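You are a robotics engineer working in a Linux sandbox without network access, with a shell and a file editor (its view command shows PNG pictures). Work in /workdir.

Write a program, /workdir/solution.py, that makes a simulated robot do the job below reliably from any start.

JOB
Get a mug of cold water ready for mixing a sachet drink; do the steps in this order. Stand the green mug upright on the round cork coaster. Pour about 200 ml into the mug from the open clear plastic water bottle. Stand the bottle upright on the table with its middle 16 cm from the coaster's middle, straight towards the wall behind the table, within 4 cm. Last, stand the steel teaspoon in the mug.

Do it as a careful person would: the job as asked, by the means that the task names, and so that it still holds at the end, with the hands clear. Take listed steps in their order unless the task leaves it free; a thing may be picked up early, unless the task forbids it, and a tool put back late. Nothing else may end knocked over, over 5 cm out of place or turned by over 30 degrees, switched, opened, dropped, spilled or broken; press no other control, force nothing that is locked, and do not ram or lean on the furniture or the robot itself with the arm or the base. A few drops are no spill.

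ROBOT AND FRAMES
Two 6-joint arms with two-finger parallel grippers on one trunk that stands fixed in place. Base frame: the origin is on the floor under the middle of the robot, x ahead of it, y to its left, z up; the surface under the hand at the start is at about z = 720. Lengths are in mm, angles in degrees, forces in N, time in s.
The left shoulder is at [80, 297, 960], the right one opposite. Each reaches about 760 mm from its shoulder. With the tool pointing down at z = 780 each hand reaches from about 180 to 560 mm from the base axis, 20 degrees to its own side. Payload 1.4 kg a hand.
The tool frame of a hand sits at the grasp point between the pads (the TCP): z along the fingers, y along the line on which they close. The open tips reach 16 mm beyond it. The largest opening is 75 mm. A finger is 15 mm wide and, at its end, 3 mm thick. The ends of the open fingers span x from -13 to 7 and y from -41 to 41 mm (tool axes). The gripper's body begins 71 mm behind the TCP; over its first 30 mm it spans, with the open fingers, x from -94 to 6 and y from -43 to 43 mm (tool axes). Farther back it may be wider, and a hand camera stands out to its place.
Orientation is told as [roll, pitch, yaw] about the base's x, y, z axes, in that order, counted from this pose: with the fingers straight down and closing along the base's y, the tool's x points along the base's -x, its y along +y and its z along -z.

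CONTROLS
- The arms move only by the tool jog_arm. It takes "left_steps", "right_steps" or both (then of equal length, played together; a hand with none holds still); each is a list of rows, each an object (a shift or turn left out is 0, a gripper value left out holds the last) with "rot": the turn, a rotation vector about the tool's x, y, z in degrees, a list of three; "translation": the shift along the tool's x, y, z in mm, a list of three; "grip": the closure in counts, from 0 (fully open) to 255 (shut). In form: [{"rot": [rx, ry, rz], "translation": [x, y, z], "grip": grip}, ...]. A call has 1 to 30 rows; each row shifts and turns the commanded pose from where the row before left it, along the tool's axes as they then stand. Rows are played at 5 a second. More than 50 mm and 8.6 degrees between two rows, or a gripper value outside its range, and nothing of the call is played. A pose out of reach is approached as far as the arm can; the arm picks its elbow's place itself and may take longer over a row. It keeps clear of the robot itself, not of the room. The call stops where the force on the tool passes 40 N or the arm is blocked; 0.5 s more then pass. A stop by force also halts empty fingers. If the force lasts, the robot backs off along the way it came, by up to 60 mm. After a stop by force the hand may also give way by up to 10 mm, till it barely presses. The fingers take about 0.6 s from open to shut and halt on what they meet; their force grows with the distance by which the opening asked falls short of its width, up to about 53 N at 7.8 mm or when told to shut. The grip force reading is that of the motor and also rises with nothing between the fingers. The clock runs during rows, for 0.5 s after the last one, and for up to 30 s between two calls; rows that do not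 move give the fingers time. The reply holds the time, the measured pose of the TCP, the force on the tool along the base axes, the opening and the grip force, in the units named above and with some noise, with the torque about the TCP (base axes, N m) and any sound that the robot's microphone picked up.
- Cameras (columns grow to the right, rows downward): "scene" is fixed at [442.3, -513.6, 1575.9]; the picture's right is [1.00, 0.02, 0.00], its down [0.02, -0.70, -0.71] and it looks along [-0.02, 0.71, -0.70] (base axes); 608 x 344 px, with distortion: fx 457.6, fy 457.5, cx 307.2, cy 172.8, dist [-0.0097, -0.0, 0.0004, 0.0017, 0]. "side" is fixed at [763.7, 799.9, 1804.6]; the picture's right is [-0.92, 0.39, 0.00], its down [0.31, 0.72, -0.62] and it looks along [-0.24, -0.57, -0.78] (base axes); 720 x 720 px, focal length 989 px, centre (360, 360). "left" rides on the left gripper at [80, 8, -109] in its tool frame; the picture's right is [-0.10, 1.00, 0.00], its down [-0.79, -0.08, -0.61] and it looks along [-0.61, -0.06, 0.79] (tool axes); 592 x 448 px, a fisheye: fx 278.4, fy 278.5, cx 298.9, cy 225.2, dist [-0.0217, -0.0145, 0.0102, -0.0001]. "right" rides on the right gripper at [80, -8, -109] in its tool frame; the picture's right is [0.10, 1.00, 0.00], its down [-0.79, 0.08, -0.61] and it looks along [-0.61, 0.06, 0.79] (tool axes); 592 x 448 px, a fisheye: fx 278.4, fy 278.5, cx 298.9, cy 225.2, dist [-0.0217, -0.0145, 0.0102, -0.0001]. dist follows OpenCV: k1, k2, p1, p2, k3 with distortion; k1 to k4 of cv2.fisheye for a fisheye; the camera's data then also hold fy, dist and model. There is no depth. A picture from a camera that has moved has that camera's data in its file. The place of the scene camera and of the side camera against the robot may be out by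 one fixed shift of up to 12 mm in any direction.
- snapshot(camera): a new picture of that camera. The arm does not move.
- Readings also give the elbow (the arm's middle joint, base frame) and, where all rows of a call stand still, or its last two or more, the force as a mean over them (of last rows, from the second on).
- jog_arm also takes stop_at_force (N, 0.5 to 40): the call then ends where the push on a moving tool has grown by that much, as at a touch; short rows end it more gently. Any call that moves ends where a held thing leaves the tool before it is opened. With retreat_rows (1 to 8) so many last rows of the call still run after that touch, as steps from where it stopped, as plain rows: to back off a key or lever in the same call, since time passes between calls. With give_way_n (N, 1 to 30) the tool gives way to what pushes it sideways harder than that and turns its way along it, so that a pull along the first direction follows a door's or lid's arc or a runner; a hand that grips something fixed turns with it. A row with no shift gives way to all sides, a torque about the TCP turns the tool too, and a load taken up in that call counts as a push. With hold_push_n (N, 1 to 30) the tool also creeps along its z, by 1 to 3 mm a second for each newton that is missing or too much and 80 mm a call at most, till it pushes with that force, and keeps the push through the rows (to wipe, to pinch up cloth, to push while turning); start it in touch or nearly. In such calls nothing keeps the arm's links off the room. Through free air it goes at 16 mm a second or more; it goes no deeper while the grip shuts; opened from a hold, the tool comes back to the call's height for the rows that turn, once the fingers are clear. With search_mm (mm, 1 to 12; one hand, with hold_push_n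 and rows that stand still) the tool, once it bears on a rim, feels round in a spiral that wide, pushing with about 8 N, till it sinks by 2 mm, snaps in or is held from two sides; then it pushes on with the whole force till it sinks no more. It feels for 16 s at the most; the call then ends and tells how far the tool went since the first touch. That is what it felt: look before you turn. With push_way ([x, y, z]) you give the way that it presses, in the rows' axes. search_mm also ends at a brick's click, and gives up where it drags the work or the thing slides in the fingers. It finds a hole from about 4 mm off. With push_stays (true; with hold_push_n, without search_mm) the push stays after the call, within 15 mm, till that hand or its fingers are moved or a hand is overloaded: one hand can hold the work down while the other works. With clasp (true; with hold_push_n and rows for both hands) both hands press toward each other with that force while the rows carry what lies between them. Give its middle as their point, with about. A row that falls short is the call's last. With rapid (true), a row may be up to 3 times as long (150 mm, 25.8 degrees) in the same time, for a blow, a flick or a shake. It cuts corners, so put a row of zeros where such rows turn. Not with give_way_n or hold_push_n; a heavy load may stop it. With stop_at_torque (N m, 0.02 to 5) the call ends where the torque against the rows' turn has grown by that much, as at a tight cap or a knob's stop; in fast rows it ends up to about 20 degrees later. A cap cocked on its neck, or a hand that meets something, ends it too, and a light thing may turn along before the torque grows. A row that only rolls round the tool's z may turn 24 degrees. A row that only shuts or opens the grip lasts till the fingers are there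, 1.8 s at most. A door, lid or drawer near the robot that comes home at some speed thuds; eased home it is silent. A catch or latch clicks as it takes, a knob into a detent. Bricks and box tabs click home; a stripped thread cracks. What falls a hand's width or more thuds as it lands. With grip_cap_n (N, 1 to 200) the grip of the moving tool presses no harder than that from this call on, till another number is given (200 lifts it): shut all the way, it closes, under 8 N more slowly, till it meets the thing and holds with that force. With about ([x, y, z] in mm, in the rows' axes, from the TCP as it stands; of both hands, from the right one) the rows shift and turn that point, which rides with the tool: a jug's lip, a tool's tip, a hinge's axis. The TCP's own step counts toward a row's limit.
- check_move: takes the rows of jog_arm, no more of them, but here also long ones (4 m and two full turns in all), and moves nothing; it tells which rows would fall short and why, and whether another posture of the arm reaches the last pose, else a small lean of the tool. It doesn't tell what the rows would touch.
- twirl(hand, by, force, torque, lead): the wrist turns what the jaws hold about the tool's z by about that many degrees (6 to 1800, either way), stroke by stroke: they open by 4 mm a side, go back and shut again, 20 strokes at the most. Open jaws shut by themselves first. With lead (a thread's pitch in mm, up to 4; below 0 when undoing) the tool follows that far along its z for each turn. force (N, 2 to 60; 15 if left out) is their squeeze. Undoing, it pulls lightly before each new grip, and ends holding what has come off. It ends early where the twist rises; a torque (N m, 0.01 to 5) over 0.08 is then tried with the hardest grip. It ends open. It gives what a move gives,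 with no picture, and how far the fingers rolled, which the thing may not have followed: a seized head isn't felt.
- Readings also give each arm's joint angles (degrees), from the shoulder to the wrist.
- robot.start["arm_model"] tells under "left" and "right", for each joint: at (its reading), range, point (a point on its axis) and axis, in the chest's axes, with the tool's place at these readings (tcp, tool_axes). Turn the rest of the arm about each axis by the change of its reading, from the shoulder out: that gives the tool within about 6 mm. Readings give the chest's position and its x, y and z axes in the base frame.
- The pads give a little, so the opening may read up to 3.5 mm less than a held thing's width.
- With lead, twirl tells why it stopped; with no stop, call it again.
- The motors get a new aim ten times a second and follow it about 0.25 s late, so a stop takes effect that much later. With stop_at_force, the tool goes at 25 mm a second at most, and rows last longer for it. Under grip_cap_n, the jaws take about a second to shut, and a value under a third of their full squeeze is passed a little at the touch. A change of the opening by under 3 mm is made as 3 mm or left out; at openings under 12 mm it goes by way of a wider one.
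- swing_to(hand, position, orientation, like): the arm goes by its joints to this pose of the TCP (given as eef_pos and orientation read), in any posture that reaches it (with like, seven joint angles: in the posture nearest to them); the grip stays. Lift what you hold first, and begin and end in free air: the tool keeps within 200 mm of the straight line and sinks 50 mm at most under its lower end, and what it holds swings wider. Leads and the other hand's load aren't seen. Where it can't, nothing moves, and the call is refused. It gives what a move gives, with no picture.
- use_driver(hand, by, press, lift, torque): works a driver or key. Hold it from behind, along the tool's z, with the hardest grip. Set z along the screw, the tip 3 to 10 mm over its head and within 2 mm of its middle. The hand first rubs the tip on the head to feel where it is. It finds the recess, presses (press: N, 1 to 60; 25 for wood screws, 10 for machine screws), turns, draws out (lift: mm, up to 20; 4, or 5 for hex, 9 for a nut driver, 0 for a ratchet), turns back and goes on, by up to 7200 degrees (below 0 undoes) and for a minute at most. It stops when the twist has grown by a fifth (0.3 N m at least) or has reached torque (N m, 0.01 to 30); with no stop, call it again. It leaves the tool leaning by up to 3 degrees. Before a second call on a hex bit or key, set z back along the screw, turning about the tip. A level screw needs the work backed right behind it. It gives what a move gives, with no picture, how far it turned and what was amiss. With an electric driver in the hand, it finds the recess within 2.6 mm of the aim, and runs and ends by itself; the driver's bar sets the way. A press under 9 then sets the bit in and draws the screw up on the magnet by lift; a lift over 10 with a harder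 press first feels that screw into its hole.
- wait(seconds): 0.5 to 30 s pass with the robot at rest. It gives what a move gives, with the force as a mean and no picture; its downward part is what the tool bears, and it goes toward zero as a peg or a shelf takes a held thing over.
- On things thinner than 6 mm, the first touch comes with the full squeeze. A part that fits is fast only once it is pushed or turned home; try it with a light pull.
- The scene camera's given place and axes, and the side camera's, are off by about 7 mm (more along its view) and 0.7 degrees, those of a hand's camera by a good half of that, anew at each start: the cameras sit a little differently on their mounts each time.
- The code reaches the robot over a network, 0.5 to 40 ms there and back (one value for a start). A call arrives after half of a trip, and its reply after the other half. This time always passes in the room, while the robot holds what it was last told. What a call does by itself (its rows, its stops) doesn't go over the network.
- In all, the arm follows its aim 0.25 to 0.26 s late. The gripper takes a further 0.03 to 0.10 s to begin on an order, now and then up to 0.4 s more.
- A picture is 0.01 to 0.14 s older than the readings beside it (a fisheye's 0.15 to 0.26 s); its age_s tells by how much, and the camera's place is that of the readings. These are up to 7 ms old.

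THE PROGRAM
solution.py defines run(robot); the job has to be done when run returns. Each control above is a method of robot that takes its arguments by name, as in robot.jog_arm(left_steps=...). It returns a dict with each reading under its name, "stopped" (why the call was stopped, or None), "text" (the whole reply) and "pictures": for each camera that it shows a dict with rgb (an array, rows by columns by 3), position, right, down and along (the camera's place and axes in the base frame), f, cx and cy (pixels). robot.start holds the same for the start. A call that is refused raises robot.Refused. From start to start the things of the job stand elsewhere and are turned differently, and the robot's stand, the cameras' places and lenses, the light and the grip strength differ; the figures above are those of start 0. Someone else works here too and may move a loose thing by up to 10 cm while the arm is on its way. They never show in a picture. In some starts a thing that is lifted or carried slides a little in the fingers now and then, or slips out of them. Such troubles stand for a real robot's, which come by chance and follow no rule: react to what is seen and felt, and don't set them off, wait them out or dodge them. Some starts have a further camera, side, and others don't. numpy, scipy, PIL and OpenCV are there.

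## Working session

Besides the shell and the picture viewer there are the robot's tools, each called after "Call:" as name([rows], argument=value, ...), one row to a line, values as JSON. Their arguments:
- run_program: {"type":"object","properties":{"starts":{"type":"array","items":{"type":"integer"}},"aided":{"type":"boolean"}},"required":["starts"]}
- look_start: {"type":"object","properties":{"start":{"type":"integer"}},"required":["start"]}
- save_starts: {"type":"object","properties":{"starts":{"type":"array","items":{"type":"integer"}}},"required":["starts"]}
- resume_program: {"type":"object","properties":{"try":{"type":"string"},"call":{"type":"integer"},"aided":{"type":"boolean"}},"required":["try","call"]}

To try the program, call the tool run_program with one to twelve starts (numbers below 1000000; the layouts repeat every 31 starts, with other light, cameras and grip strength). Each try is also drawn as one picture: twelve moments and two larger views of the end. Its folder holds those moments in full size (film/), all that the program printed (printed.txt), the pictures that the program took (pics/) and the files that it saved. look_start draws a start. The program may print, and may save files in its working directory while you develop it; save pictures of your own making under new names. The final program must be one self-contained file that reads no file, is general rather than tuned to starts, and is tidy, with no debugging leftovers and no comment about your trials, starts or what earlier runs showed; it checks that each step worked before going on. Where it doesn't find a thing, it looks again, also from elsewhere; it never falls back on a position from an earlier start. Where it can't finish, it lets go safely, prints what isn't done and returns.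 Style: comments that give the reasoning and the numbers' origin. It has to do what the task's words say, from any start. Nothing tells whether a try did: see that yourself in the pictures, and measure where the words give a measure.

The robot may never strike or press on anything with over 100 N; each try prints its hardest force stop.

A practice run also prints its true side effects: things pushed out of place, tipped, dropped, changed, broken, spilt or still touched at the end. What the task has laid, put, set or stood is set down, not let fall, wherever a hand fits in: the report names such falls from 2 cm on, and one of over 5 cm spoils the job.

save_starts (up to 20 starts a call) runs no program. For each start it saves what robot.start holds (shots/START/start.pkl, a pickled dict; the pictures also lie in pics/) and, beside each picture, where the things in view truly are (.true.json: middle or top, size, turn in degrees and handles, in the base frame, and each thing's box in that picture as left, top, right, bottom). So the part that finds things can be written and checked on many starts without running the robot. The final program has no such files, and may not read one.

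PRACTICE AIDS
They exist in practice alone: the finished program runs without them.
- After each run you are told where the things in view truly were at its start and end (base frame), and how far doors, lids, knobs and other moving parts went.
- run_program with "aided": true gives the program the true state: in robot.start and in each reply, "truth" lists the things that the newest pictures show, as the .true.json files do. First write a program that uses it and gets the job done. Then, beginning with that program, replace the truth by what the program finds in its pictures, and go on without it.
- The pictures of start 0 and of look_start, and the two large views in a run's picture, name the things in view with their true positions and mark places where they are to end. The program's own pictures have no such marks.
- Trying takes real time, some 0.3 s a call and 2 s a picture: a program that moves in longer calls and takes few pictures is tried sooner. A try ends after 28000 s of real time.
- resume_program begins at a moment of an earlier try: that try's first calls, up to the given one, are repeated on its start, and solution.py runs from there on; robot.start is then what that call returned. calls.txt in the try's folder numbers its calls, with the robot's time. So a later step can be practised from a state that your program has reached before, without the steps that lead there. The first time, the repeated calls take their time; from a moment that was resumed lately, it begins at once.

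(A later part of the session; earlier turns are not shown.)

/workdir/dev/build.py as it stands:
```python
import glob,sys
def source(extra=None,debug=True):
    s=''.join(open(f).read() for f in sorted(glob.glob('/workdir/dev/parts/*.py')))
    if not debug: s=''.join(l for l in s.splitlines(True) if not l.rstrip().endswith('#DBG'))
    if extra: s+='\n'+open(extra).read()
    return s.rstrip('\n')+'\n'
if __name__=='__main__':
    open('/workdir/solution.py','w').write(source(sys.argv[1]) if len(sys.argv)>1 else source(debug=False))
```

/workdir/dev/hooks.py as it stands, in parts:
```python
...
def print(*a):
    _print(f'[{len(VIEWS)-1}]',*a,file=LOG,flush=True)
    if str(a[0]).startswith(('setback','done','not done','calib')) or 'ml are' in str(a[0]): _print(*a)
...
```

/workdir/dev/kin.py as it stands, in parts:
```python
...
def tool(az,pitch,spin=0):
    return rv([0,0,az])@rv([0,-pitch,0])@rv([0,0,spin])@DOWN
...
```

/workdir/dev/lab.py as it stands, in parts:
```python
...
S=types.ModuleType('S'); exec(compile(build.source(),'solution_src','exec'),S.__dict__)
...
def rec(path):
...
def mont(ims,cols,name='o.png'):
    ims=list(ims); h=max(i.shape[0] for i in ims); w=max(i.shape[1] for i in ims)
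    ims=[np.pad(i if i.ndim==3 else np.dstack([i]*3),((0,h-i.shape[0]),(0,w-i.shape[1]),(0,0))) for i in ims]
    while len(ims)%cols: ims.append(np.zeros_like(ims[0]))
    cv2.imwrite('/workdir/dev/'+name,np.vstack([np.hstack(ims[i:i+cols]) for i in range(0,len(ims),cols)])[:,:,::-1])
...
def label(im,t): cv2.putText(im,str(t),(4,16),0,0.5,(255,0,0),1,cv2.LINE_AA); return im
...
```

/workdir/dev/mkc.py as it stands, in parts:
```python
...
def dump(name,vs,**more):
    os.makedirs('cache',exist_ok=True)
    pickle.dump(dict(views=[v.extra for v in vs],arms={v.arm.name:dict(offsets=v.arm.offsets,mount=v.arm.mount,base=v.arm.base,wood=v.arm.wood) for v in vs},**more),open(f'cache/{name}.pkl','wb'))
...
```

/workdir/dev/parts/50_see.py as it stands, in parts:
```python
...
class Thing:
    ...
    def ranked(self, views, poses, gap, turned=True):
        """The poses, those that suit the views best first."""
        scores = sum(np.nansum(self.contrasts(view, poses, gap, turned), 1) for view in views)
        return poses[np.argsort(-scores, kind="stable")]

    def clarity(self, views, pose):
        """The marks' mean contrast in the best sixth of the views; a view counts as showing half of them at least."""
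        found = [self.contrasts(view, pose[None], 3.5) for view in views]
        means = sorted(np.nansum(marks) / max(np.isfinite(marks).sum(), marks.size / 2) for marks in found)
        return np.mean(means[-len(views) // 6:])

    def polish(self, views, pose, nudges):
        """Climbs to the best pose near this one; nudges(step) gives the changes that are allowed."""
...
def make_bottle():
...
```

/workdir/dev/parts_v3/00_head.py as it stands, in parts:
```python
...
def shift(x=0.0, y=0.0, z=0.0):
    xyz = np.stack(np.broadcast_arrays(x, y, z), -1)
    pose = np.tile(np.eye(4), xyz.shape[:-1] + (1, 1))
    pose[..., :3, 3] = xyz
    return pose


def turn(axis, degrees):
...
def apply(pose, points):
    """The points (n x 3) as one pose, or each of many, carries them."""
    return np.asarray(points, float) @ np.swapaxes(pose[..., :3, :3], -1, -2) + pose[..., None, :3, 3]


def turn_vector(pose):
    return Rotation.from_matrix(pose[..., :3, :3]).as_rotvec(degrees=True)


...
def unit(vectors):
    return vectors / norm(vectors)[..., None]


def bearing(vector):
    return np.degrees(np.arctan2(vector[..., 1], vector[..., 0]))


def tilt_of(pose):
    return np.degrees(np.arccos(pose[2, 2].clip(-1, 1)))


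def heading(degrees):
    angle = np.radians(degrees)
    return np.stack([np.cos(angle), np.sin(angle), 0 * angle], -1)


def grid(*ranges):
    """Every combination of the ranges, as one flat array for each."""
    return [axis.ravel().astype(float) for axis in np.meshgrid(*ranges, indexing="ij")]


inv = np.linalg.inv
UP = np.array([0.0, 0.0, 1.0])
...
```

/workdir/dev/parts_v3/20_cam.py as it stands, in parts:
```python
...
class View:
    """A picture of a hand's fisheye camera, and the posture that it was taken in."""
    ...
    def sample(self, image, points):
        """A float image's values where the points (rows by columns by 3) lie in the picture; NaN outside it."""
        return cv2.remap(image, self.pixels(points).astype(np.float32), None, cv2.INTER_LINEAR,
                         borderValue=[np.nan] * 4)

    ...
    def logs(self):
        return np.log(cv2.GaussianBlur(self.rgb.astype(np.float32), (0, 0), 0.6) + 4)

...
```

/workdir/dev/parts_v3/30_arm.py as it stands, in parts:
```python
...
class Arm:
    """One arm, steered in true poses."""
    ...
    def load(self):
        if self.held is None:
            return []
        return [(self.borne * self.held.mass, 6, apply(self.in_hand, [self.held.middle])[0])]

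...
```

View /workdir/dev/o.png

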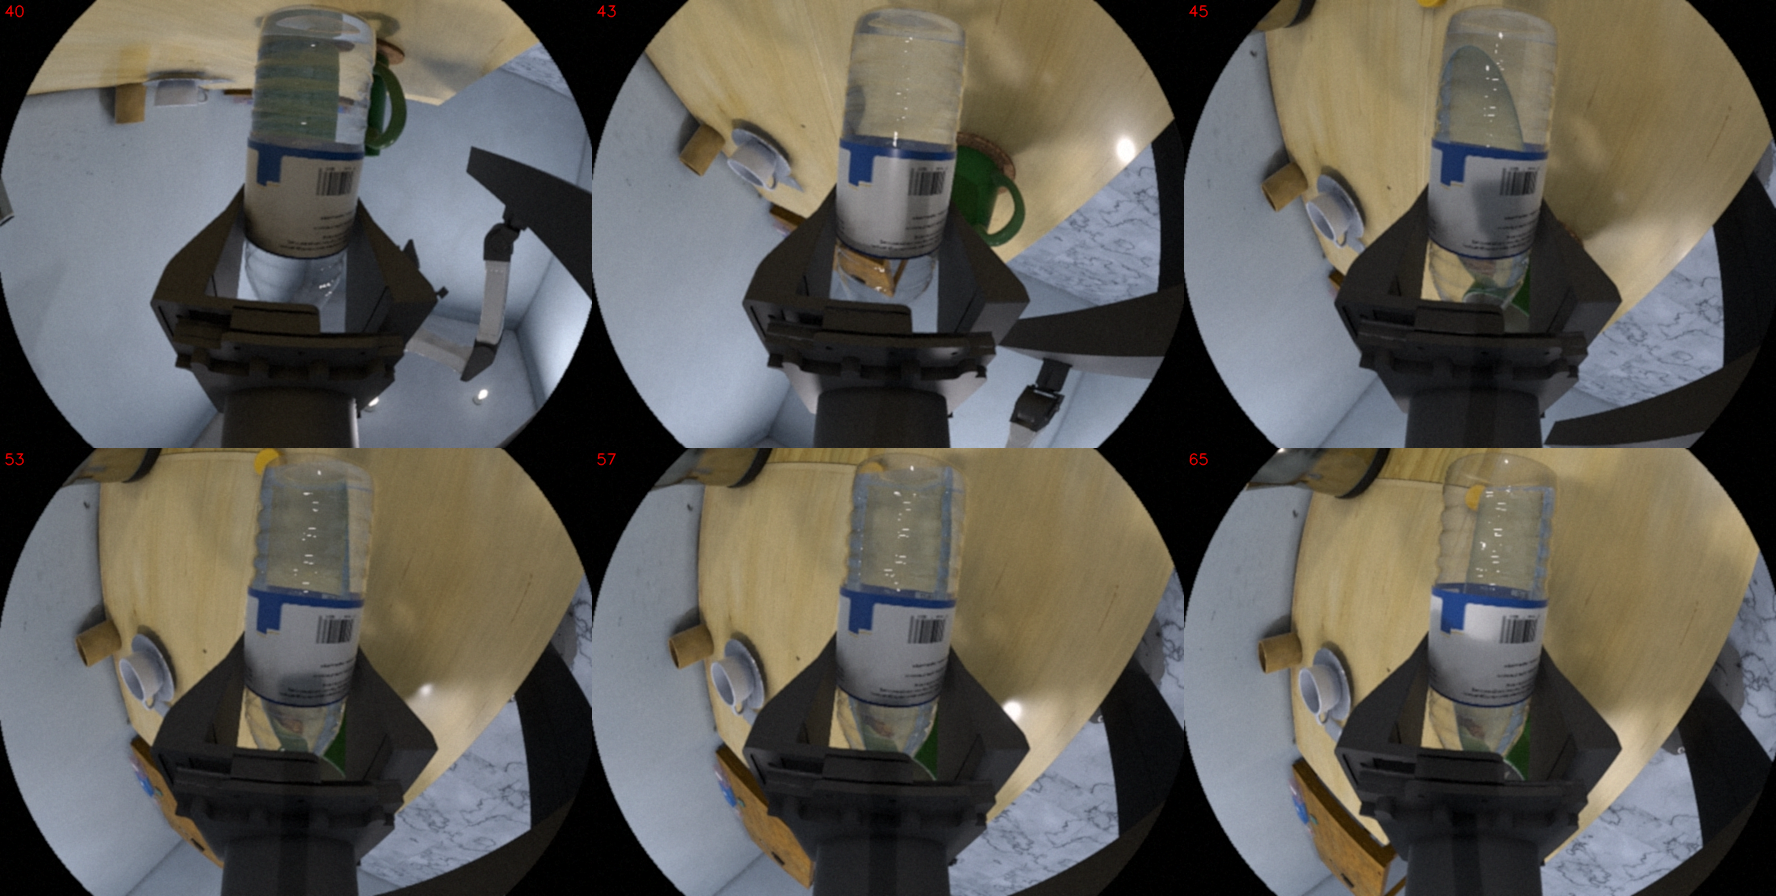

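```bash
cd /workdir/dev; cat > mkh.py <<'E'
# cache the in-hand views
from lab import *
import sys,os
out=[]
for r in sys.argv[1:]:
    D,arms,V=rec(r)
    for i,v in enumerate(V):
        e=v.extra
        if e.get('held') in('bottle','mug'):
            t=v.truth.get({'bottle':'water bottle'}.get(e['held'],e['held']))
            out.append(dict(run=r,i=i,e={k:x for k,x in e.items() if k not in('truth',)},arm={k:getattr(v.arm,k) for k in('name','side','offsets','mount','base','wood')},t=t))
    del D,arms,V
pickle.dump(out,open('cache/inhand.pkl','wb')); print(len(out))
E
python mkh.py 016_start0 016_start1 016_start2 016_start5 015_start0 015_start1 015_start2 015_start5 014_start0 014_start3
cat > h1.py <<'E'
from lab import *
import itertools
def views(name):
    R=pickle.load(open('cache/inhand.pkl','rb'))
    for r in R:
        if r['e']['held']!=name: continue
        a=S.Arm.__new__(S.Arm); a.__dict__.update(r['arm']); e=r['e']; a.bent_joints=lambda e=e:e['joints']; a.reply={a.name+'_grip_width':e['width']}; a.held=None
        v=S.View(a,e['pic']); v.r=r; yield v
if __name__=='__main__':
  th=make_bottle(); last=None
  for v in views('bottle'):
    r=v.r; v.held=th
    if last is None or last['run']!=r['run'] or (not np.allclose(last['e']['things']['bottle'],r['e']['things']['bottle'])): in_hand=r['e']['in_hand']; first=in_hand; print('--',r['run'])
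    last=r
    def slides(*ranges):
        x, z, tip = grid(*ranges)
        return inv(in_hand) @ shift(x, 0, z) @ turn("y", tip) @ in_hand
    was=v.tool@in_hand
    rough = th.ranked([v], was @ slides(np.arange(-12, 25, 4), [0, -5, 5, 10], np.arange(-24, 25, 4)), 5.0)[0]
    now = th.polish([v], rough, lambda step: slides(*np.outer([1, 1, 0.6], [0, -step, step])))
    c0,c1=th.clarity([v],was),th.clarity([v],now); ch=inv(v.tool)@now@inv(first)
    if c1>max(c0+.1,th.clear): in_hand=inv(v.tool)@now
    p=v.tool@in_hand; t=r['t']
    print(r['i'],ch[[0,2],3],'%.1f'%turn_vector(ch)[1],'%.2f %.2f'%(c0,c1),'*'*int(c1>max(c0+.1,th.clear)), t and ('tilt %.1f true %s'%(tilt_of(p),t['tilt']),(np.array(t['centre'])-apply(p,[[0,0,106.5]])[0])@v.tool[:3,:3]))
E
python h1.py
```

```text
99
-- 016_start0
39 [4.4  7.97] 6.2 -0.06 -0.02  ('tilt 105.0 true 0', array([  -7.32,   -1.96, -106.99]))
-- 016_start0
40 [-0.92  0.06] -1.6 0.46 0.43  ('tilt 0.4 true 1', array([-1.01, -2.61, -2.2 ]))
43 [1.6  2.27] -13.5 -0.29 0.41 * ('tilt 34.0 true 33', array([-1.62, -2.39, -3.32]))
45 [1.38 0.15] -18.1 0.40 0.44  ('tilt 70.0 true 68', array([ 1.41, -4.7 , -2.53]))
47 [ 2.46 -3.75] -23.7 0.44 0.43  ('tilt 72.2 true 70', array([ 1.94, -3.83, -0.59]))
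49 [1.12 3.01] -17.4 0.21 0.47 * ('tilt 71.4 true 72', array([ 2.81, -4.82, -1.08]))
51 [1.   2.57] -20.5 0.49 0.46  ('tilt 73.9 true 74', array([ 3.17, -4.31,  0.92]))
53 [2.09 0.19] -22.6 0.38 0.46  ('tilt 76.4 true 76', array([ 2.47, -4.22,  0.94]))
55 [1.09 4.53] -18.6 0.30 0.49 * ('tilt 78.1 true 79', array([ 2.11, -4.49, -0.37]))
57 [1.4  4.99] -17.6 0.45 0.45  ('tilt 80.6 true 81', array([ 3.21, -4.5 ,  0.17]))
59 [3.08 7.26] -10.7 0.48 0.41  ('tilt 80.1 true 81', array([ 7.39, -1.23,  1.42]))
66 [1.58 5.98] -16.4 0.52 0.45  ('tilt 45.2 true 46', array([-0.93, -1.95, -2.91]))
68 [2.62 0.23] -22.6 0.49 0.44  ('tilt 0.2 true 1', array([-0.32, -4.68, -2.73]))
-- 016_start0
92 [-4.4  -4.11] 17.3 -0.19 0.46 * ('tilt 1.1 true 0', array([-1.09, -3.99, -2.  ]))
-- 016_start0
93 [-0.16  0.22] -0.1 0.56 0.56  ('tilt 0.2 true 0', array([-3.87, -2.56, -0.57]))
96 [4.49 1.96] -1.5 -0.36 0.46 * ('tilt 44.4 true 45', array([-1.34, -4.86, -0.74]))
98 [4.79 2.33] 0.1 0.35 0.34  ('tilt 68.9 true 70', array([ 0.46, -4.38, -0.09]))
100 [4.88 3.2 ] 1.6 0.39 0.37  ('tilt 70.8 true 72', array([ 0.86, -4.44, -0.54]))
102 [4.96 0.93] -1.9 0.37 0.36  ('tilt 73.4 true 74', array([ 1.05, -3.76, -0.37]))
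104 [4.79 2.33] 0.1 0.40 0.39  ('tilt 75.8 true 77', array([ 0.78, -4.03, -0.72]))
106 [2.16 2.85] -4.9 0.33 0.36  ('tilt 78.3 true 79', array([ 1.22, -4.63, -0.63]))
108 [4.31 1.32] -3.4 0.27 0.28  ('tilt 80.8 true 82', array([ 2.  , -3.41, -0.18]))
110 [5.01 1.6 ] -0.8 0.40 0.41  ('tilt 83.6 true 84', array([ 2.41, -3.64, -0.16]))
112 [4.68 0.14] -4.4 0.42 0.42  ('tilt 86.2 true 87', array([ 2.59, -3.51, -0.34]))
114 [ 1.25 -0.59] -12.0 0.37 0.42  ('tilt 88.6 true 89', array([ 2.54, -3.17,  0.27]))
116 [ 0.38 -1.89] -15.4 0.45 0.40  ('tilt 90.2 true 91', array([ 3.02, -3.04,  0.67]))
118 [ 0.43 -1.89] -15.1 0.39 0.32  ('tilt 90.6 true 91', array([ 2.69, -2.98,  0.2 ]))
121 [4.31 2.87] -0.2 0.50 0.51  ('tilt 2.8 true 2', array([-5.54, -1.82, -0.72]))
-- 016_start1
39 [19.57  4.85] -18.4 -0.04 0.08  ('tilt 104.9 true 0', array([  -9.01,   -3.38, -104.34]))
-- 016_start1
40 [-0.33 -1.61] -4.7 0.47 0.48  ('tilt 0.2 true 0', array([ 0.86, -3.54, -2.4 ]))
43 [ 0.71 -3.46] -6.3 0.53 0.56  ('tilt 45.2 true 45', array([ 1.34, -5.43, -2.06]))
45 [-0.87 -2.96] -9.0 0.47 0.49  ('tilt 70.1 true 70', array([ 2.2 , -4.37, -0.43]))
47 [-0.49 -0.51] -2.4 0.49 0.49  ('tilt 72.1 true 72', array([ 3.15, -5.06, -1.15]))
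49 [-0.49 -0.51] -2.5 0.46 0.47  ('tilt 74.3 true 74', array([ 2.21, -4.61, -1.01]))
51 [-0.49 -0.52] -2.4 0.47 0.46  ('tilt 77.1 true 77', array([ 2.5 , -5.62, -0.86]))
53 [-1.04 -2.6 ] -8.8 0.46 0.46  ('tilt 79.4 true 79', array([ 2.88, -5.13, -0.3 ]))
55 [-8.74 13.02] -13.6 0.42 0.33  ('tilt 82.1 true 82', array([ 3.31, -4.81, -0.78]))
57 [-3.4   0.13] -8.8 0.40 0.46  ('tilt 84.4 true 84', array([ 3.36, -4.62, -0.23]))
59 [-1.01 -3.1 ] -9.7 0.42 0.49  ('tilt 87.4 true 87', array([ 3.14, -4.27, -0.84]))
61 [-2.62  0.13] -10.6 0.42 0.34  ('tilt 89.7 true 90', array([ 3.24, -4.59, -0.47]))
63 [-1.54 -2.03] -8.4 0.43 0.48  ('tilt 92.0 true 92', array([ 3.58, -3.73, -0.56]))
65 [-0.97 -3.38] -10.0 0.43 0.46  ('tilt 92.9 true 93', array([ 3.05, -4.66, -0.1 ]))
68 [-0.42 -0.52] -2.6 0.47 0.45  ('tilt 0.1 true 1', array([-3.35, -6.14, -2.64]))
-- 016_start2
57 [12.97 -5.23] 13.2 -0.19 0.15  ('tilt 37.5 true 1', array([  8.64, -35.23,  22.29]))
-- 016_start2
58 [-0.64  0.24] -1.6 0.47 0.44  ('tilt 0.5 true 1', array([-2.12,  0.79,  3.15]))
61 [-0.65  0.23] -1.3 0.41 0.42  ('tilt 45.3 true 46', array([-3.92, -1.42,  1.04]))
63 [-2.21  0.62] -3.4 0.42 0.43  ('tilt 70.5 true 71', array([-4.17, -2.43, -0.32]))
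65 [ 0.43 -1.21] -2.8 0.41 0.46  ('tilt 72.0 true 73', array([-2.39, -1.74,  0.13]))
67 [-2.17  0.66] -3.7 0.40 0.42  ('tilt 74.7 true 75', array([-3.67, -1.85, -0.63]))
69 [-1.13 -0.3 ] -3.4 0.39 0.41  ('tilt 77.2 true 78', array([-2.98, -2.08, -0.56]))
71 [ 0.43 -1.21] -2.8 0.38 0.43  ('tilt 79.6 true 80', array([-2.97, -2.81, -0.1 ]))
73 [ 0.95 -1.68] -2.8 0.38 0.44  ('tilt 82.1 true 83', array([-2.73, -2.24, -0.89]))
75 [-2.19  1.17] -2.8 0.37 0.35  ('tilt 85.1 true 85', array([-2.68, -2.96, -0.52]))
77 [ 0.45 -1.2 ] -3.1 0.38 0.42  ('tilt 87.5 true 88', array([-2.14, -3.07, -1.32]))
79 [-1.65  0.16] -4.0 0.40 0.40  ('tilt 89.5 true 90', array([-2.52, -2.7 , -0.68]))
81 [-1.64  0.17] -3.7 0.39 0.38  ('tilt 89.8 true 90', array([-2.15, -1.92, -0.7 ]))
84 [ 0. -0.] -2.1 0.43 0.47  ('tilt 0.3 true 1', array([-4.39,  2.21, -0.29]))
-- 016_start5
69 [ 7.93 -5.21] -4.3 -0.22 0.16  ('tilt 24.9 true 0', array([ 6.76, 38.1 ,  8.68]))
-- 016_start5
70 [-0.9  -2.61] -8.7 0.31 0.43 * ('tilt 8.9 true 1', array([-1.64,  1.13, -0.03]))
73 [ 3.19 -3.35] -2.0 0.38 0.39  ('tilt 41.1 true 45', array([0.22, 0.92, 1.57]))
75 [1.05 5.39] -8.7 -0.01 0.43 * ('tilt 67.4 true 64', array([ 0.6 ,  0.7 , -7.12]))
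86 [0.85 5.36] -10.3 0.44 0.42  ('tilt 6.3 true 1', array([-0.06,  0.45, -8.47]))
-- 014_start0
38 [ 26.89 -15.09] -16.0 -0.09 0.01  ('tilt 105.2 true 0', array([  -9.34,   -2.93, -105.47]))
-- 014_start0
39 [-0.56 -1.28] -4.3 0.46 0.49  ('tilt 0.0 true 0', array([-0.69, -3.39, -3.21]))
40 [-0.56 -1.28] -4.3 0.45 0.49  ('tilt 0.1 true 1', array([-1.76, -2.79, -2.74]))
42 [-1.12 -0.31] -3.4 0.50 0.54  ('tilt 0.1 true 0', array([-2.1 , -4.72, -3.5 ]))
49 [1.15 1.04] -8.6 -0.35 0.55 * ('tilt 9.5 true 9', array([-2.7 , -2.36, -2.2 ]))
56 [0.83 1.75] -9.3 0.59 0.60  ('tilt 8.1 true 8', array([-2.94, -3.98, -2.37]))
63 [1.38 1.29] -9.0 0.61 0.63  ('tilt 7.2 true 7', array([-1.7 , -3.88, -2.11]))
70 [0.93 2.05] -8.8 0.56 0.56  ('tilt 9.0 true 9', array([-6.52, -2.53, -1.98]))
-- 014_start3
38 [  3.17 -12.19] 17.3 -0.10 0.02  ('tilt 105.1 true 0', array([-10.22,   3.83, -98.67]))
-- 014_start3
39 [-0.   -0.51] -0.6 0.55 0.53  ('tilt 0.0 true 0', array([-0.34,  3.18,  3.2 ]))
40 [-0.15 -0.78] -1.3 0.50 0.49  ('tilt 0.1 true 0', array([-1.19,  3.15,  3.24]))
43 [ 2.01 -1.99] -0.9 0.57 0.61  ('tilt 0.5 true 1', array([-0.04,  0.37,  5.17]))
50 [ 0.89 -1.74] -2.8 0.55 0.56  ('tilt 3.1 true 3', array([0.78, 0.45, 4.95]))
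57 [ 0.12 -1.03] -2.0 0.49 0.51  ('tilt 0.1 true 1', array([-4.82,  0.95, -0.74]))
```

```bash
cd /workdir/dev; cat > h2.py <<'E'
from h1 import *
import time
from scipy import optimize
SIG=float(sys.argv[1]) if len(sys.argv)>1 else 3
SPAN=float(sys.argv[2]) if len(sys.argv)>2 else 55
QUIET='-q' in sys.argv
class Print:
    def __init__(self,view,in_hand):
        self.first=self.in_hand=in_hand
        around=bearing((inv(in_hand)@view.arm.mount)[:3,3])+np.arange(-SPAN,SPAN+1,2)
        around,z=grid(around,np.arange(64,115,1.0))
        self.points=32*heading(around)+np.outer(z,UP)
        self.pivot=shift(*apply(in_hand,self.points).mean(0))
        self.look=self.looks(view,np.eye(4)[None])[0]
    def looks(self,view,slides):
        if not hasattr(view,'hp'):
            r=view.logs[...,0]; view.hp=cv2.GaussianBlur(r,(0,0),0.8)-cv2.GaussianBlur(r,(0,0),SIG)+view.blind
        v=np.nan_to_num(view.sample(view.hp,apply(view.tool@slides@self.first,self.points)))
        return unit(v+1e-9)
    def slides(self,x,z,tip): return self.pivot@shift(x,0,z)@turn('y',tip)@inv(self.pivot)
    def follow(self,view):
        P=np.array(grid(np.arange(-24,16,1.2),np.arange(-8,17,4),np.arange(-32,25,8)))
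        sc=self.looks(view,self.slides(*P))@self.look
        p=P[:,sc.argmax()]
        o=optimize.minimize(lambda p:-(self.looks(view,self.slides(*p[:,None]))@self.look)[0],p,method='Nelder-Mead',options=dict(initial_simplex=p+np.vstack([np.zeros(3),np.diag([.6,2,4])]),xatol=.1,fatol=1e-4))
        return self.slides(*o.x),-o.fun,o.x,sc.max()
VS=list(views('bottle')); last=None; errs=[]
for k,v in enumerate(VS):
    r=v.r
    if last is None or last['run']!=r['run'] or r['i']==92:
        pr=Print(v,VS[k+1].r['e']['in_hand']); last=r; e0=None
        if not QUIET: print('--',r['run'])
        continue
    t0=time.time(); ch,c,x,c0=pr.follow(v); p=v.tool@ch@pr.first; t=r['t']
    e=(np.array(t['centre'])-apply(p,[[0,0,106.5]])[0])@v.tool[:3,:3]; errs.append((tilt_of(p)-t['tilt'],*e,c))
    if not QUIET: print(r['i'],ch[[0,2],3],'%.1f'%turn_vector(ch)[1],x,'%.2f %.2f'%(c0,c),'tilt %.1f true %s'%(tilt_of(p),t['tilt']),e,'%.1fs'%(time.time()-t0))
errs=np.array(errs); print(SIG,SPAN,'rms',np.sqrt((errs**2).mean(0)),'max',abs(errs).max(0),'min c',errs[:,-1].min())
E
python h2.py
```

```text
-- 016_start0
40 [-0.01  0.03] -0.0 [-0.01  0.03 -0.01] 0.98 0.98 tilt 0.4 true 1 [-0.99 -2.61 -2.22] 1.6s
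43 [-3.25  8.56] -23.2 [  3.24  17.1  -23.16] 0.51 0.53 tilt 27.1 true 33 [ 3.14 -2.39 -8.52] 1.0s
45 [ 0.47 -1.26] -21.1 [  6.53   6.43 -21.12] 0.53 0.67 tilt 63.4 true 68 [ 2.49 -4.7   1.87] 1.2s
47 [ 0.56 -0.76] -21.8 [  6.76   7.2  -21.76] 0.59 0.65 tilt 65.1 true 70 [ 2.92 -3.83  3.38] 0.7s
49 [ 0.64 -0.93] -23.2 [  7.14   7.63 -23.19] 0.61 0.66 tilt 66.4 true 72 [ 3.23 -4.82  3.51] 0.9s
51 [0.71 0.29] -23.5 [  7.27   8.98 -23.5 ] 0.51 0.68 tilt 68.6 true 74 [ 3.5  -4.31  4.33] 0.8s
53 [0.71 0.38] -24.3 [  7.42   9.4  -24.31] 0.55 0.66 tilt 70.5 true 76 [ 2.79 -4.22  4.35] 0.8s
55 [ 0.82 -0.1 ] -25.1 [  7.68   9.26 -25.09] 0.53 0.66 tilt 72.5 true 79 [ 2.28 -4.49  4.99] 0.7s
57 [ 0.82 -0.34] -25.5 [  7.75   9.18 -25.47] 0.52 0.66 tilt 74.7 true 81 [ 3.38 -4.5   5.82] 0.7s
59 [0.42 2.66] -22.3 [  6.73  10.84 -22.31] 0.55 0.65 tilt 77.0 true 81 [ 8.02 -1.23  3.71] 0.8s
66 [0.48 2.69] -22.2 [  6.77  10.82 -22.19] 0.51 0.61 tilt 42.2 true 46 [-0.37 -1.95 -0.66] 0.8s
68 [0.49 1.17] -24.7 [  7.27  10.35 -24.66] 0.57 0.66 tilt 6.1 true 1 [ 0.19 -4.68  1.31] 0.7s
-- 016_start0
93 [ 0.15 -0.05] 0.2 [ 0.07 -0.12  0.22] 0.95 0.95 tilt 0.3 true 0 [-4.03 -2.56 -0.54] 0.8s
96 [7.73 0.44] 1.5 [ 7.14 -0.04  1.51] 0.59 0.61 tilt 46.0 true 45 [-4.55 -4.86  0.5 ] 0.9s
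98 [5.91 0.62] -1.5 [ 6.47  1.11 -1.47] 0.62 0.65 tilt 68.9 true 70 [-0.96 -4.38  1.25] 1.0s
100 [6.   0.63] -1.3 [ 6.51  1.08 -1.35] 0.62 0.64 tilt 70.9 true 72 [-0.65 -4.44  0.77] 1.5s
102 [6.3  0.58] -0.9 [ 6.64  0.87 -0.88] 0.61 0.63 tilt 73.7 true 74 [-0.75 -3.76  0.96] 1.0s
104 [6.91 0.51] 0.1 [6.86 0.46 0.13] 0.61 0.64 tilt 76.6 true 77 [-1.63 -4.03  0.58] 1.1s
106 [6.74 0.56] -0.1 [ 6.8   0.61 -0.14] 0.62 0.64 tilt 79.0 true 79 [-1.02 -4.63  0.64] 0.7s
108 [6.79 0.55] -0.1 [ 6.81  0.57 -0.07] 0.63 0.65 tilt 81.6 true 82 [-0.28 -3.41  1.1 ] 0.9s
110 [7.04 0.57] 0.4 [6.88 0.44 0.39] 0.63 0.65 tilt 84.5 true 84 [-0.12 -3.64  1.06] 0.7s
112 [6.98 0.59] 0.3 [6.86 0.49 0.31] 0.64 0.66 tilt 87.1 true 87 [ 0.12 -3.51  0.87] 0.7s
114 [7.16 0.56] 0.6 [6.94 0.37 0.58] 0.64 0.67 tilt 89.6 true 89 [-0.11 -3.17  1.48] 0.9s
116 [7.3 0.5] 0.8 [6.99 0.23 0.81] 0.63 0.66 tilt 91.3 true 91 [ 0.24 -3.04  1.92] 0.7s
118 [7.15 0.6 ] 0.6 [6.92 0.41 0.59] 0.63 0.66 tilt 91.7 true 91 [ 0.06 -2.98  1.36] 0.7s
121 [7.48 0.57] 1.0 [7.09 0.24 1.01] 0.63 0.68 tilt 0.3 true 2 [-8.51 -1.82  0.44] 0.9s
-- 016_start1
40 [ 0.22 -0.06] 0.4 [ 0.1  -0.17  0.44] 0.95 0.95 tilt 0.3 true 0 [ 0.6  -3.54 -2.41] 0.7s
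43 [-0.64 -0.39] -1.6 [-0.17  0.03 -1.62] 0.85 0.88 tilt 43.8 true 45 [ 2.11 -5.43 -1.4 ] 0.7s
45 [-0.22 -0.17] -0.6 [-0.03 -0.01 -0.63] 0.91 0.91 tilt 69.6 true 70 [ 2.48 -4.37 -0.15] 0.8s
47 [-0.38 -0.19] -1.0 [-0.08  0.08 -1.04] 0.90 0.90 tilt 71.2 true 72 [ 3.62 -5.06 -0.79] 0.7s
49 [-0.25 -0.15] -0.6 [-0.06  0.01 -0.65] 0.90 0.90 tilt 73.8 true 74 [ 2.51 -4.61 -0.75] 0.7s
51 [-0.24 -0.11] -0.7 [-0.05  0.06 -0.66] 0.90 0.90 tilt 76.5 true 77 [ 2.8  -5.62 -0.64] 0.8s
53 [-0.23 -0.1 ] -0.7 [-0.03  0.07 -0.68] 0.90 0.90 tilt 78.8 true 79 [ 3.17 -5.13 -0.09] 0.7s
55 [-0.24 -0.09] -0.7 [-0.04  0.09 -0.7 ] 0.90 0.91 tilt 81.4 true 82 [ 3.61 -4.81 -0.58] 0.7s
57 [-0.43 -0.02] -1.0 [-0.15  0.24 -0.98] 0.90 0.90 tilt 83.6 true 84 [ 3.87 -4.62 -0.06] 0.9s
59 [-0.32 -0.23] -0.9 [-0.05  0.01 -0.93] 0.91 0.92 tilt 86.6 true 87 [ 3.54 -4.27 -0.46] 0.7s
61 [-0.12 -0.23] -0.5 [ 0.04 -0.09 -0.55] 0.91 0.92 tilt 89.2 true 90 [ 3.41 -4.59 -0.16] 0.7s
63 [-0.2  -0.16] -0.6 [-0.02  0.   -0.62] 0.92 0.92 tilt 91.5 true 92 [ 3.83 -3.73 -0.31] 0.8s
65 [-0.17 -0.16] -0.6 [-0.   -0.01 -0.58] 0.92 0.92 tilt 92.4 true 93 [ 3.27 -4.66  0.16] 0.7s
68 [0.17 0.14] 0.3 [0.07 0.05 0.35] 0.90 0.91 tilt 0.4 true 1 [-3.55 -6.14 -2.83] 0.7s
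-- 016_start2
58 [-0.78  0.47] -1.0 [-0.45  0.76 -1.01] 0.92 0.94 tilt 1.4 true 1 [-1.29  0.79  2.81] 0.9s
61 [-0.81  0.63] -0.8 [-0.53  0.86 -0.83] 0.86 0.89 tilt 44.7 true 46 [-3.08 -1.42  0.53] 0.8s
63 [-0.9   0.32] -1.4 [-0.43  0.72 -1.41] 0.92 0.93 tilt 69.5 true 71 [-3.22 -2.43 -0.45] 0.8s
65 [-0.82  0.35] -1.4 [-0.37  0.74 -1.35] 0.90 0.93 tilt 71.1 true 73 [-1.52 -1.74 -0.04] 0.9s
67 [-0.78  0.26] -1.5 [-0.29  0.68 -1.46] 0.90 0.93 tilt 73.6 true 75 [-2.84 -1.85 -0.69] 0.8s
69 [-0.82  0.27] -1.6 [-0.29  0.73 -1.58] 0.89 0.92 tilt 76.0 true 78 [-2.1  -2.08 -0.63] 0.8s
71 [-0.82  0.31] -1.6 [-0.27  0.78 -1.62] 0.87 0.92 tilt 78.5 true 80 [-2.09 -2.81 -0.19] 1.0s
73 [-0.75  0.31] -1.6 [-0.22  0.77 -1.58] 0.85 0.92 tilt 81.0 true 83 [-1.92 -2.24 -0.99] 0.7s
75 [-0.83  0.34] -1.8 [-0.24  0.86 -1.77] 0.83 0.91 tilt 83.8 true 85 [-1.78 -2.96 -0.63] 0.7s
77 [-0.8   0.24] -1.9 [-0.17  0.79 -1.89] 0.82 0.91 tilt 86.2 true 88 [-1.27 -3.07 -1.31] 0.7s
79 [-0.79  0.24] -1.9 [-0.17  0.78 -1.87] 0.82 0.90 tilt 88.1 true 90 [-1.66 -2.7  -0.67] 0.7s
81 [-0.83  0.24] -1.9 [-0.19  0.79 -1.92] 0.82 0.90 tilt 88.4 true 90 [-1.24 -1.92 -0.68] 0.8s
84 [-0.24  0.75] -0.5 [-0.07  0.89 -0.52] 0.70 0.89 tilt 0.7 true 1 [-4.13  2.21 -0.97] 0.8s
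-- 016_start5
70 [-0.55  0.38] -0.8 [-0.26  0.63 -0.85] 0.93 0.97 tilt 1.0 true 1 [-2.15  1.13 -3.96] 0.9s
73 [-0.47  0.45] -0.9 [-0.16  0.72 -0.89] 0.80 0.89 tilt 44.5 true 45 [-0.37  0.92 -2.43] 0.9s
75 [0.92 0.51] -17.6 [  6.15   6.64 -17.64] 0.44 0.51 tilt 63.4 true 64 [ 0.77  0.7  -1.14] 0.7s
86 [1.02 0.  ] -19.3 [  6.65   6.8  -19.32] 0.47 0.53 tilt 4.3 true 1 [-0.02  0.45 -1.79] 0.7s
-- 014_start0
39 [-0.  0.] 0.0 [-0.  0.  0.] 1.00 1.00 tilt 0.0 true 0 [-0.69 -3.39 -3.21] 0.8s
40 [ 0.25 -0.15] 0.3 [ 0.16 -0.23  0.3 ] 0.97 0.97 tilt 0.3 true 1 [-2.02 -2.79 -2.64] 0.7s
42 [-0.02 -0.  ] -0.1 [ 0.01  0.02 -0.11] 0.97 0.97 tilt 0.1 true 0 [-2.07 -4.72 -3.48] 0.9s
49 [0.06 1.46] -10.0 [  2.85   4.4  -10.04] 0.63 0.74 tilt 10.9 true 9 [-1.54 -2.36 -2.39] 1.0s
56 [-0.02  1.48] -11.5 [  3.12   4.87 -11.46] 0.70 0.75 tilt 11.0 true 8 [-1.63 -3.98 -2.36] 0.7s
63 [-0.03  1.71] -11.2 [  3.06   5.03 -11.24] 0.71 0.76 tilt 9.9 true 7 [-0.39 -3.88 -2.37] 0.7s
70 [0.21 1.88] -10.7 [  3.18   5.04 -10.74] 0.68 0.71 tilt 11.2 true 9 [-5.48 -2.53 -2.48] 0.9s
-- 014_start3
39 [-0.  0.] 0.0 [-0.  0.  0.] 1.00 1.00 tilt 0.0 true 0 [-0.34  3.18  3.2 ] 0.7s
40 [-0.05 -0.03] -0.1 [-0.01 -0.   -0.11] 0.99 0.99 tilt 0.1 true 0 [-1.13  3.15  3.3 ] 0.7s
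43 [-0.03  0.15] 0.1 [-0.07  0.12  0.12] 0.98 0.98 tilt 0.4 true 1 [-0.02  0.37  5.  ] 0.7s
50 [-0.03  0.14] -0.1 [ 0.01  0.17 -0.13] 0.96 0.97 tilt 2.9 true 3 [0.82 0.45 4.83] 0.7s
57 [0.06 0.09] -0.1 [ 0.1   0.12 -0.14] 0.94 0.96 tilt 0.2 true 1 [-4.86  0.95 -0.8 ] 0.8s
3 55 rms [2.38 2.79 3.54 2.45 0.82] max [6.5  8.51 6.14 8.52 1.  ] min c 0.5081195831298828
```

```bash
cd /workdir/dev; cat > h3.py <<'E'
from h1 import *
VS={(v.r['run'],v.r['i']):v for v in views('bottle')}
ims=[]
for k in [('016_start0',39),('016_start0',43),('016_start0',68),('016_start0',93),('016_start0',121),('016_start5',70),('016_start5',75),('016_start5',86),('014_start0',39),('014_start0',56)]:
    v=VS[k]; im=cv2.resize(v.rgb[0:330,200:420],None,fx=1.6,fy=1.6,interpolation=cv2.INTER_CUBIC); ims.append(label(im,k))
mont(ims,5)
E
python h3.py
```

```text
(no output)
```

View /workdir/dev/o.png

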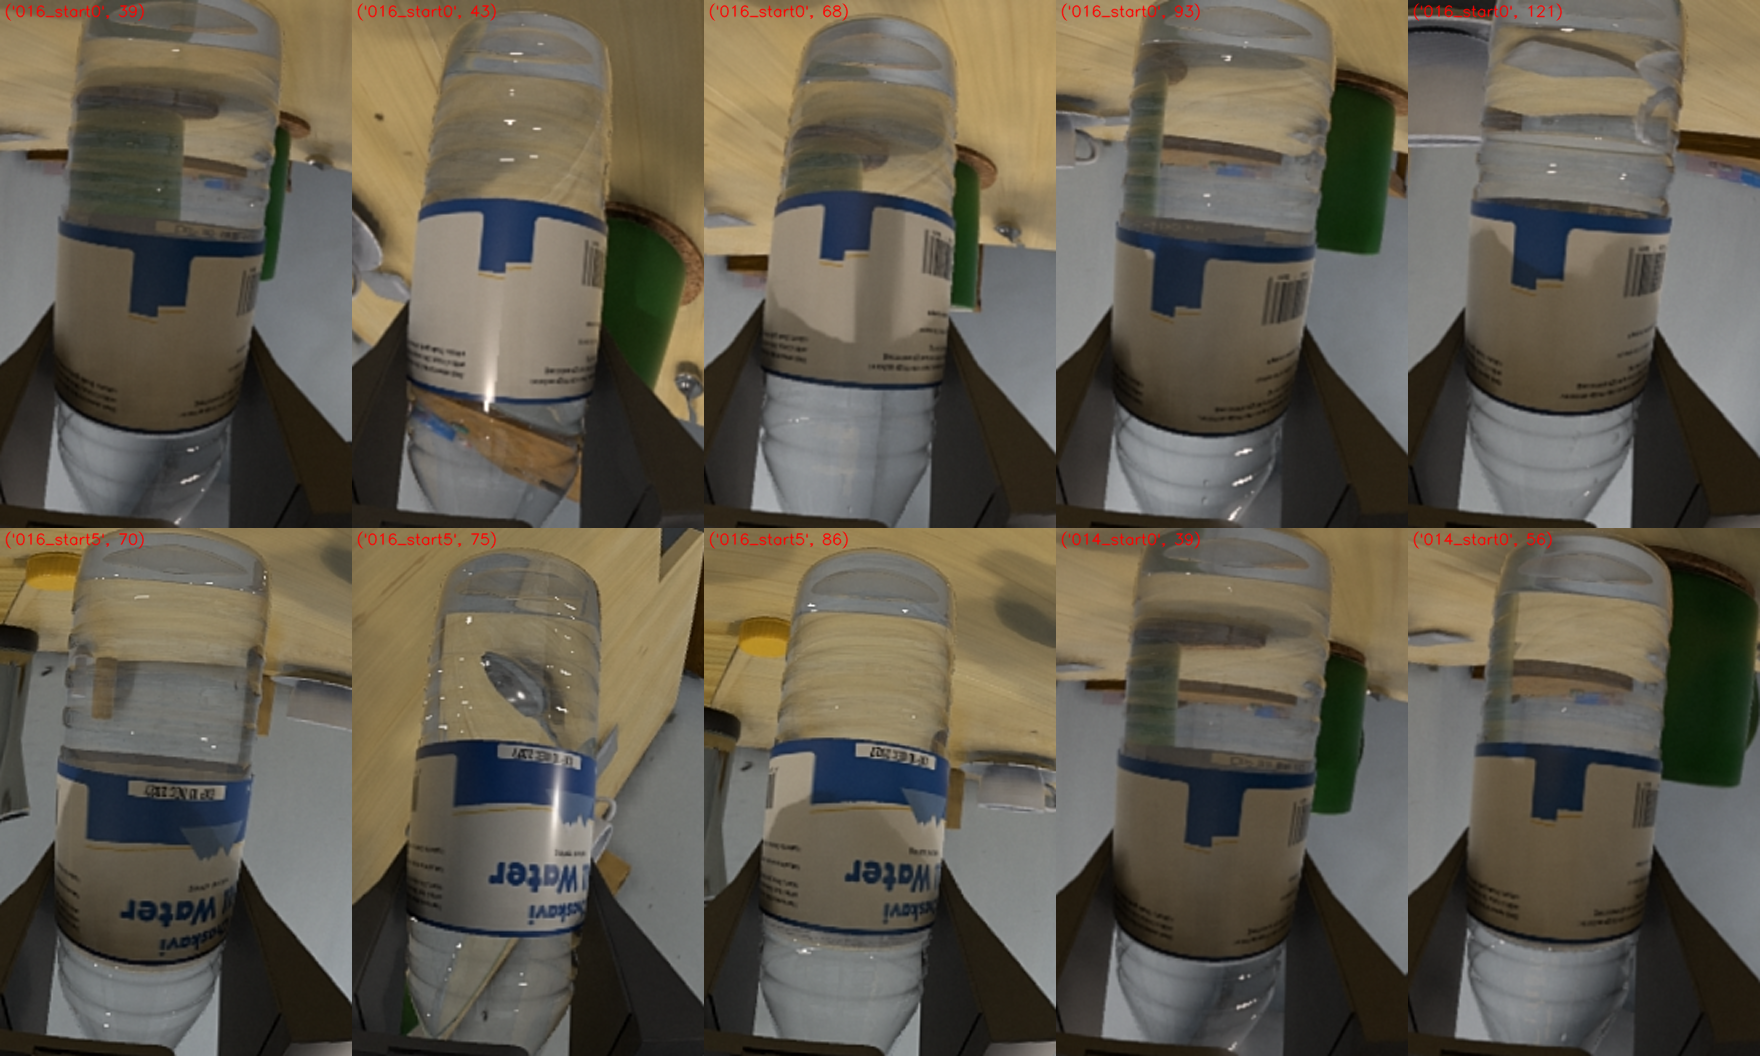

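```bash
cd /workdir/dev; cat > h2.py <<'E'
from h1 import *
import time
from scipy import optimize
VS=list(views('bottle'))
def bench(SIG=3,SPAN=50,RX=None,QUIET=True,only=None):
  class Print:
    def __init__(self,view,in_hand):
        self.first=self.in_hand=in_hand
        around=bearing((inv(in_hand)@view.arm.mount)[:3,3])+np.arange(-SPAN,SPAN+1,2.5)
        self.around,self.z=grid(around,np.arange(64,115,1.2))
        self.pivot=shift(*apply(in_hand,[[-27,0,90]])[0])
        self.look=self.looks(view,np.zeros((4,1)))[0]
    def looks(self,view,P):
        if getattr(view,'sig',0)!=SIG:
            r=view.logs[...,0]; view.hp=cv2.GaussianBlur(r,(0,0),0.8)-cv2.GaussianBlur(r,(0,0),SIG)+view.blind; view.sig=SIG
        half=(view.width+1.5)/2
        points=heading(self.around+P[3][:,None])*[RX or 64-half,half,0]+np.outer(self.z,UP)
        v=np.nan_to_num(view.sample(view.hp,apply(view.tool@self.slides(*P[:3])@self.first,points)))
        return unit(v+1e-9)
    def slides(self,x,z,tip): return self.pivot@shift(x,0,z)@turn('y',tip)@inv(self.pivot)
    def follow(self,view):
        P=np.array(grid(np.arange(-12,24,1.5),np.arange(-8,17,4),np.arange(-32,25,8),[0]))
        sc=self.looks(view,P)@self.look
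        p=P[:,sc.argmax()]
        P=p[:,None]+np.array(grid([0,-.7,.7],[0,-3,3],[0,-6,6],np.arange(-32,33,2.5)))
        sc=self.looks(view,P)@self.look
        p=P[:,sc.argmax()]
        o=optimize.minimize(lambda p:-(self.looks(view,p[:,None])@self.look)[0],p,method='Nelder-Mead',options=dict(initial_simplex=p+np.vstack([np.zeros(4),np.diag([.6,2,4,2])]),xatol=.1,fatol=1e-4))
        return self.slides(*o.x[:3]),-o.fun,o.x,sc.max()
  last=None; errs=[]
  for k,v in enumerate(VS):
    r=v.r
    if last is None or last['run']!=r['run'] or r['i']==92:
        pr=Print(v,VS[k+1].r['e']['in_hand']); last=r; e0=None
        if not QUIET: print('--',r['run'])
        continue
    if only and not only(r): continue
    t0=time.time(); ch,c,x,c0=pr.follow(v); p=v.tool@ch@pr.first; t=r['t']
    e=(np.array(t['centre'])-apply(p,[[0,0,106.5]])[0])@v.tool[:3,:3]; errs.append((tilt_of(p)-t['tilt'],*e,c))
    if not QUIET: print(r['run'],r['i'],ch[[0,2],3],'%.1f'%turn_vector(ch)[1],x,'%.2f %.2f'%(c0,c),'tilt %.1f true %s'%(tilt_of(p),t['tilt']),e,'%.1fs'%(time.time()-t0))
  errs=np.array(errs); print(SIG,SPAN,RX,'rms',np.sqrt((errs**2).mean(0)),'max',abs(errs).max(0),'min c',errs[:,-1].min())
sel=lambda r:(r['run'],r['i']) in [('016_start0',i) for i in(43,45,55,68,96,110,121)]+[('016_start1',i) for i in(43,55)]+[('016_start2',i) for i in(61,79)]+[('016_start5',i) for i in(75,86)]+[('014_start0',i) for i in(49,63)]
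if __name__=='__main__':
  bench(QUIET=False,only=sel)
  for RX in(29,32,35,38): bench(RX=RX,only=sel)
E
python h2.py
```

```text
-- 016_start0
016_start0 43 [1.76 1.28] -15.0 [  2.42   4.59 -15.03   3.04] 0.57 0.59 tilt 32.8 true 33 [-1.78 -2.39 -2.15] 1.0s
016_start0 45 [1.59 2.55] -14.9 [  2.24   5.83 -14.9    3.52] 0.52 0.58 tilt 68.8 true 68 [ 1.42 -4.7  -2.65] 0.6s
016_start0 55 [1.23 6.73] -16.8 [  1.91  10.44 -16.83   8.24] 0.48 0.52 tilt 79.7 true 79 [ 1.98 -4.49 -2.77] 0.7s
016_start0 68 [0.51 8.22] -15.9 [  1.17  11.72 -15.89   2.19] 0.37 0.40 tilt 2.7 true 1 [ 0.28 -4.68 -6.73] 1.0s
-- 016_start0
016_start0 96 [5.77 0.76] -2.1 [ 6.1   1.28 -2.09 -1.8 ] 0.75 0.81 tilt 44.2 true 45 [-2.63 -4.86  0.52] 0.6s
016_start0 110 [5.49 0.86] -2.6 [ 5.89  1.52 -2.61 -2.19] 0.81 0.85 tilt 83.0 true 84 [ 1.4  -3.64  1.05] 0.6s
016_start0 121 [5.66 1.08] -2.1 [ 5.99  1.61 -2.11 -1.61] 0.81 0.86 tilt 3.4 true 2 [-6.72 -1.82  0.22] 0.8s
-- 016_start1
016_start1 43 [-0.27 -0.25] -0.8 [-0.26 -0.12 -0.78  0.08] 0.87 0.88 tilt 44.6 true 45 [ 1.68 -5.43 -1.68] 0.6s
016_start1 55 [ 0.1  -0.14] -0.1 [ 0.1  -0.12 -0.14  0.11] 0.87 0.88 tilt 81.9 true 82 [ 3.23 -4.81 -0.62] 0.6s
-- 016_start2
016_start2 61 [-1.    0.48] -1.3 [-0.85  0.76 -1.33  0.37] 0.85 0.86 tilt 44.4 true 46 [-2.87 -1.42  0.73] 0.7s
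016_start2 79 [-0.82  0.18] -2.0 [-0.6   0.58 -1.96  0.5 ] 0.83 0.90 tilt 88.1 true 90 [-1.63 -2.7  -0.6 ] 0.6s
-- 016_start5
016_start5 75 [2.77 2.26] -11.6 [  6.06   5.78 -11.58  -5.03] 0.60 0.71 tilt 66.1 true 64 [-1.08  0.7  -3.64] 0.6s
016_start5 86 [2.78 3.49] -11.1 [  5.95   6.84 -11.07  -6.14] 0.44 0.68 tilt 3.9 true 1 [-1.76  0.45 -6.28] 0.7s
-- 014_start0
014_start0 49 [1.67 1.67] -6.3 [ 1.78  2.78 -6.3   2.36] 0.62 0.76 tilt 7.2 true 9 [-3.35 -2.36 -3.19] 0.6s
014_start0 63 [1.69 2.14] -7.1 [ 1.8   3.38 -7.06  2.56] 0.69 0.76 tilt 5.7 true 7 [-2.32 -3.88 -3.46] 0.6s
-- 014_start3
3 50 None rms [1.46 2.69 3.59 3.11 0.75] max [2.94 6.72 5.43 6.73 0.9 ] min c 0.3975173830986023
3 50 29 rms [0.92 2.88 3.59 1.7  0.9 ] max [1.71 7.45 5.43 3.21 0.95] min c 0.8094337582588196
3 50 32 rms [1.44 2.83 3.59 1.85 0.84] max [4.48 7.43 5.43 3.33 0.92] min c 0.6887689828872681
3 50 35 rms [1.89 3.16 3.59 2.9  0.74] max [4.4  8.42 5.43 5.61 0.9 ] min c 0.3950751721858978
3 50 38 rms [4.7  3.54 3.59 3.55 0.72] max [13.89  7.39  5.43  8.49  0.9 ] min c 0.3656335473060608
```

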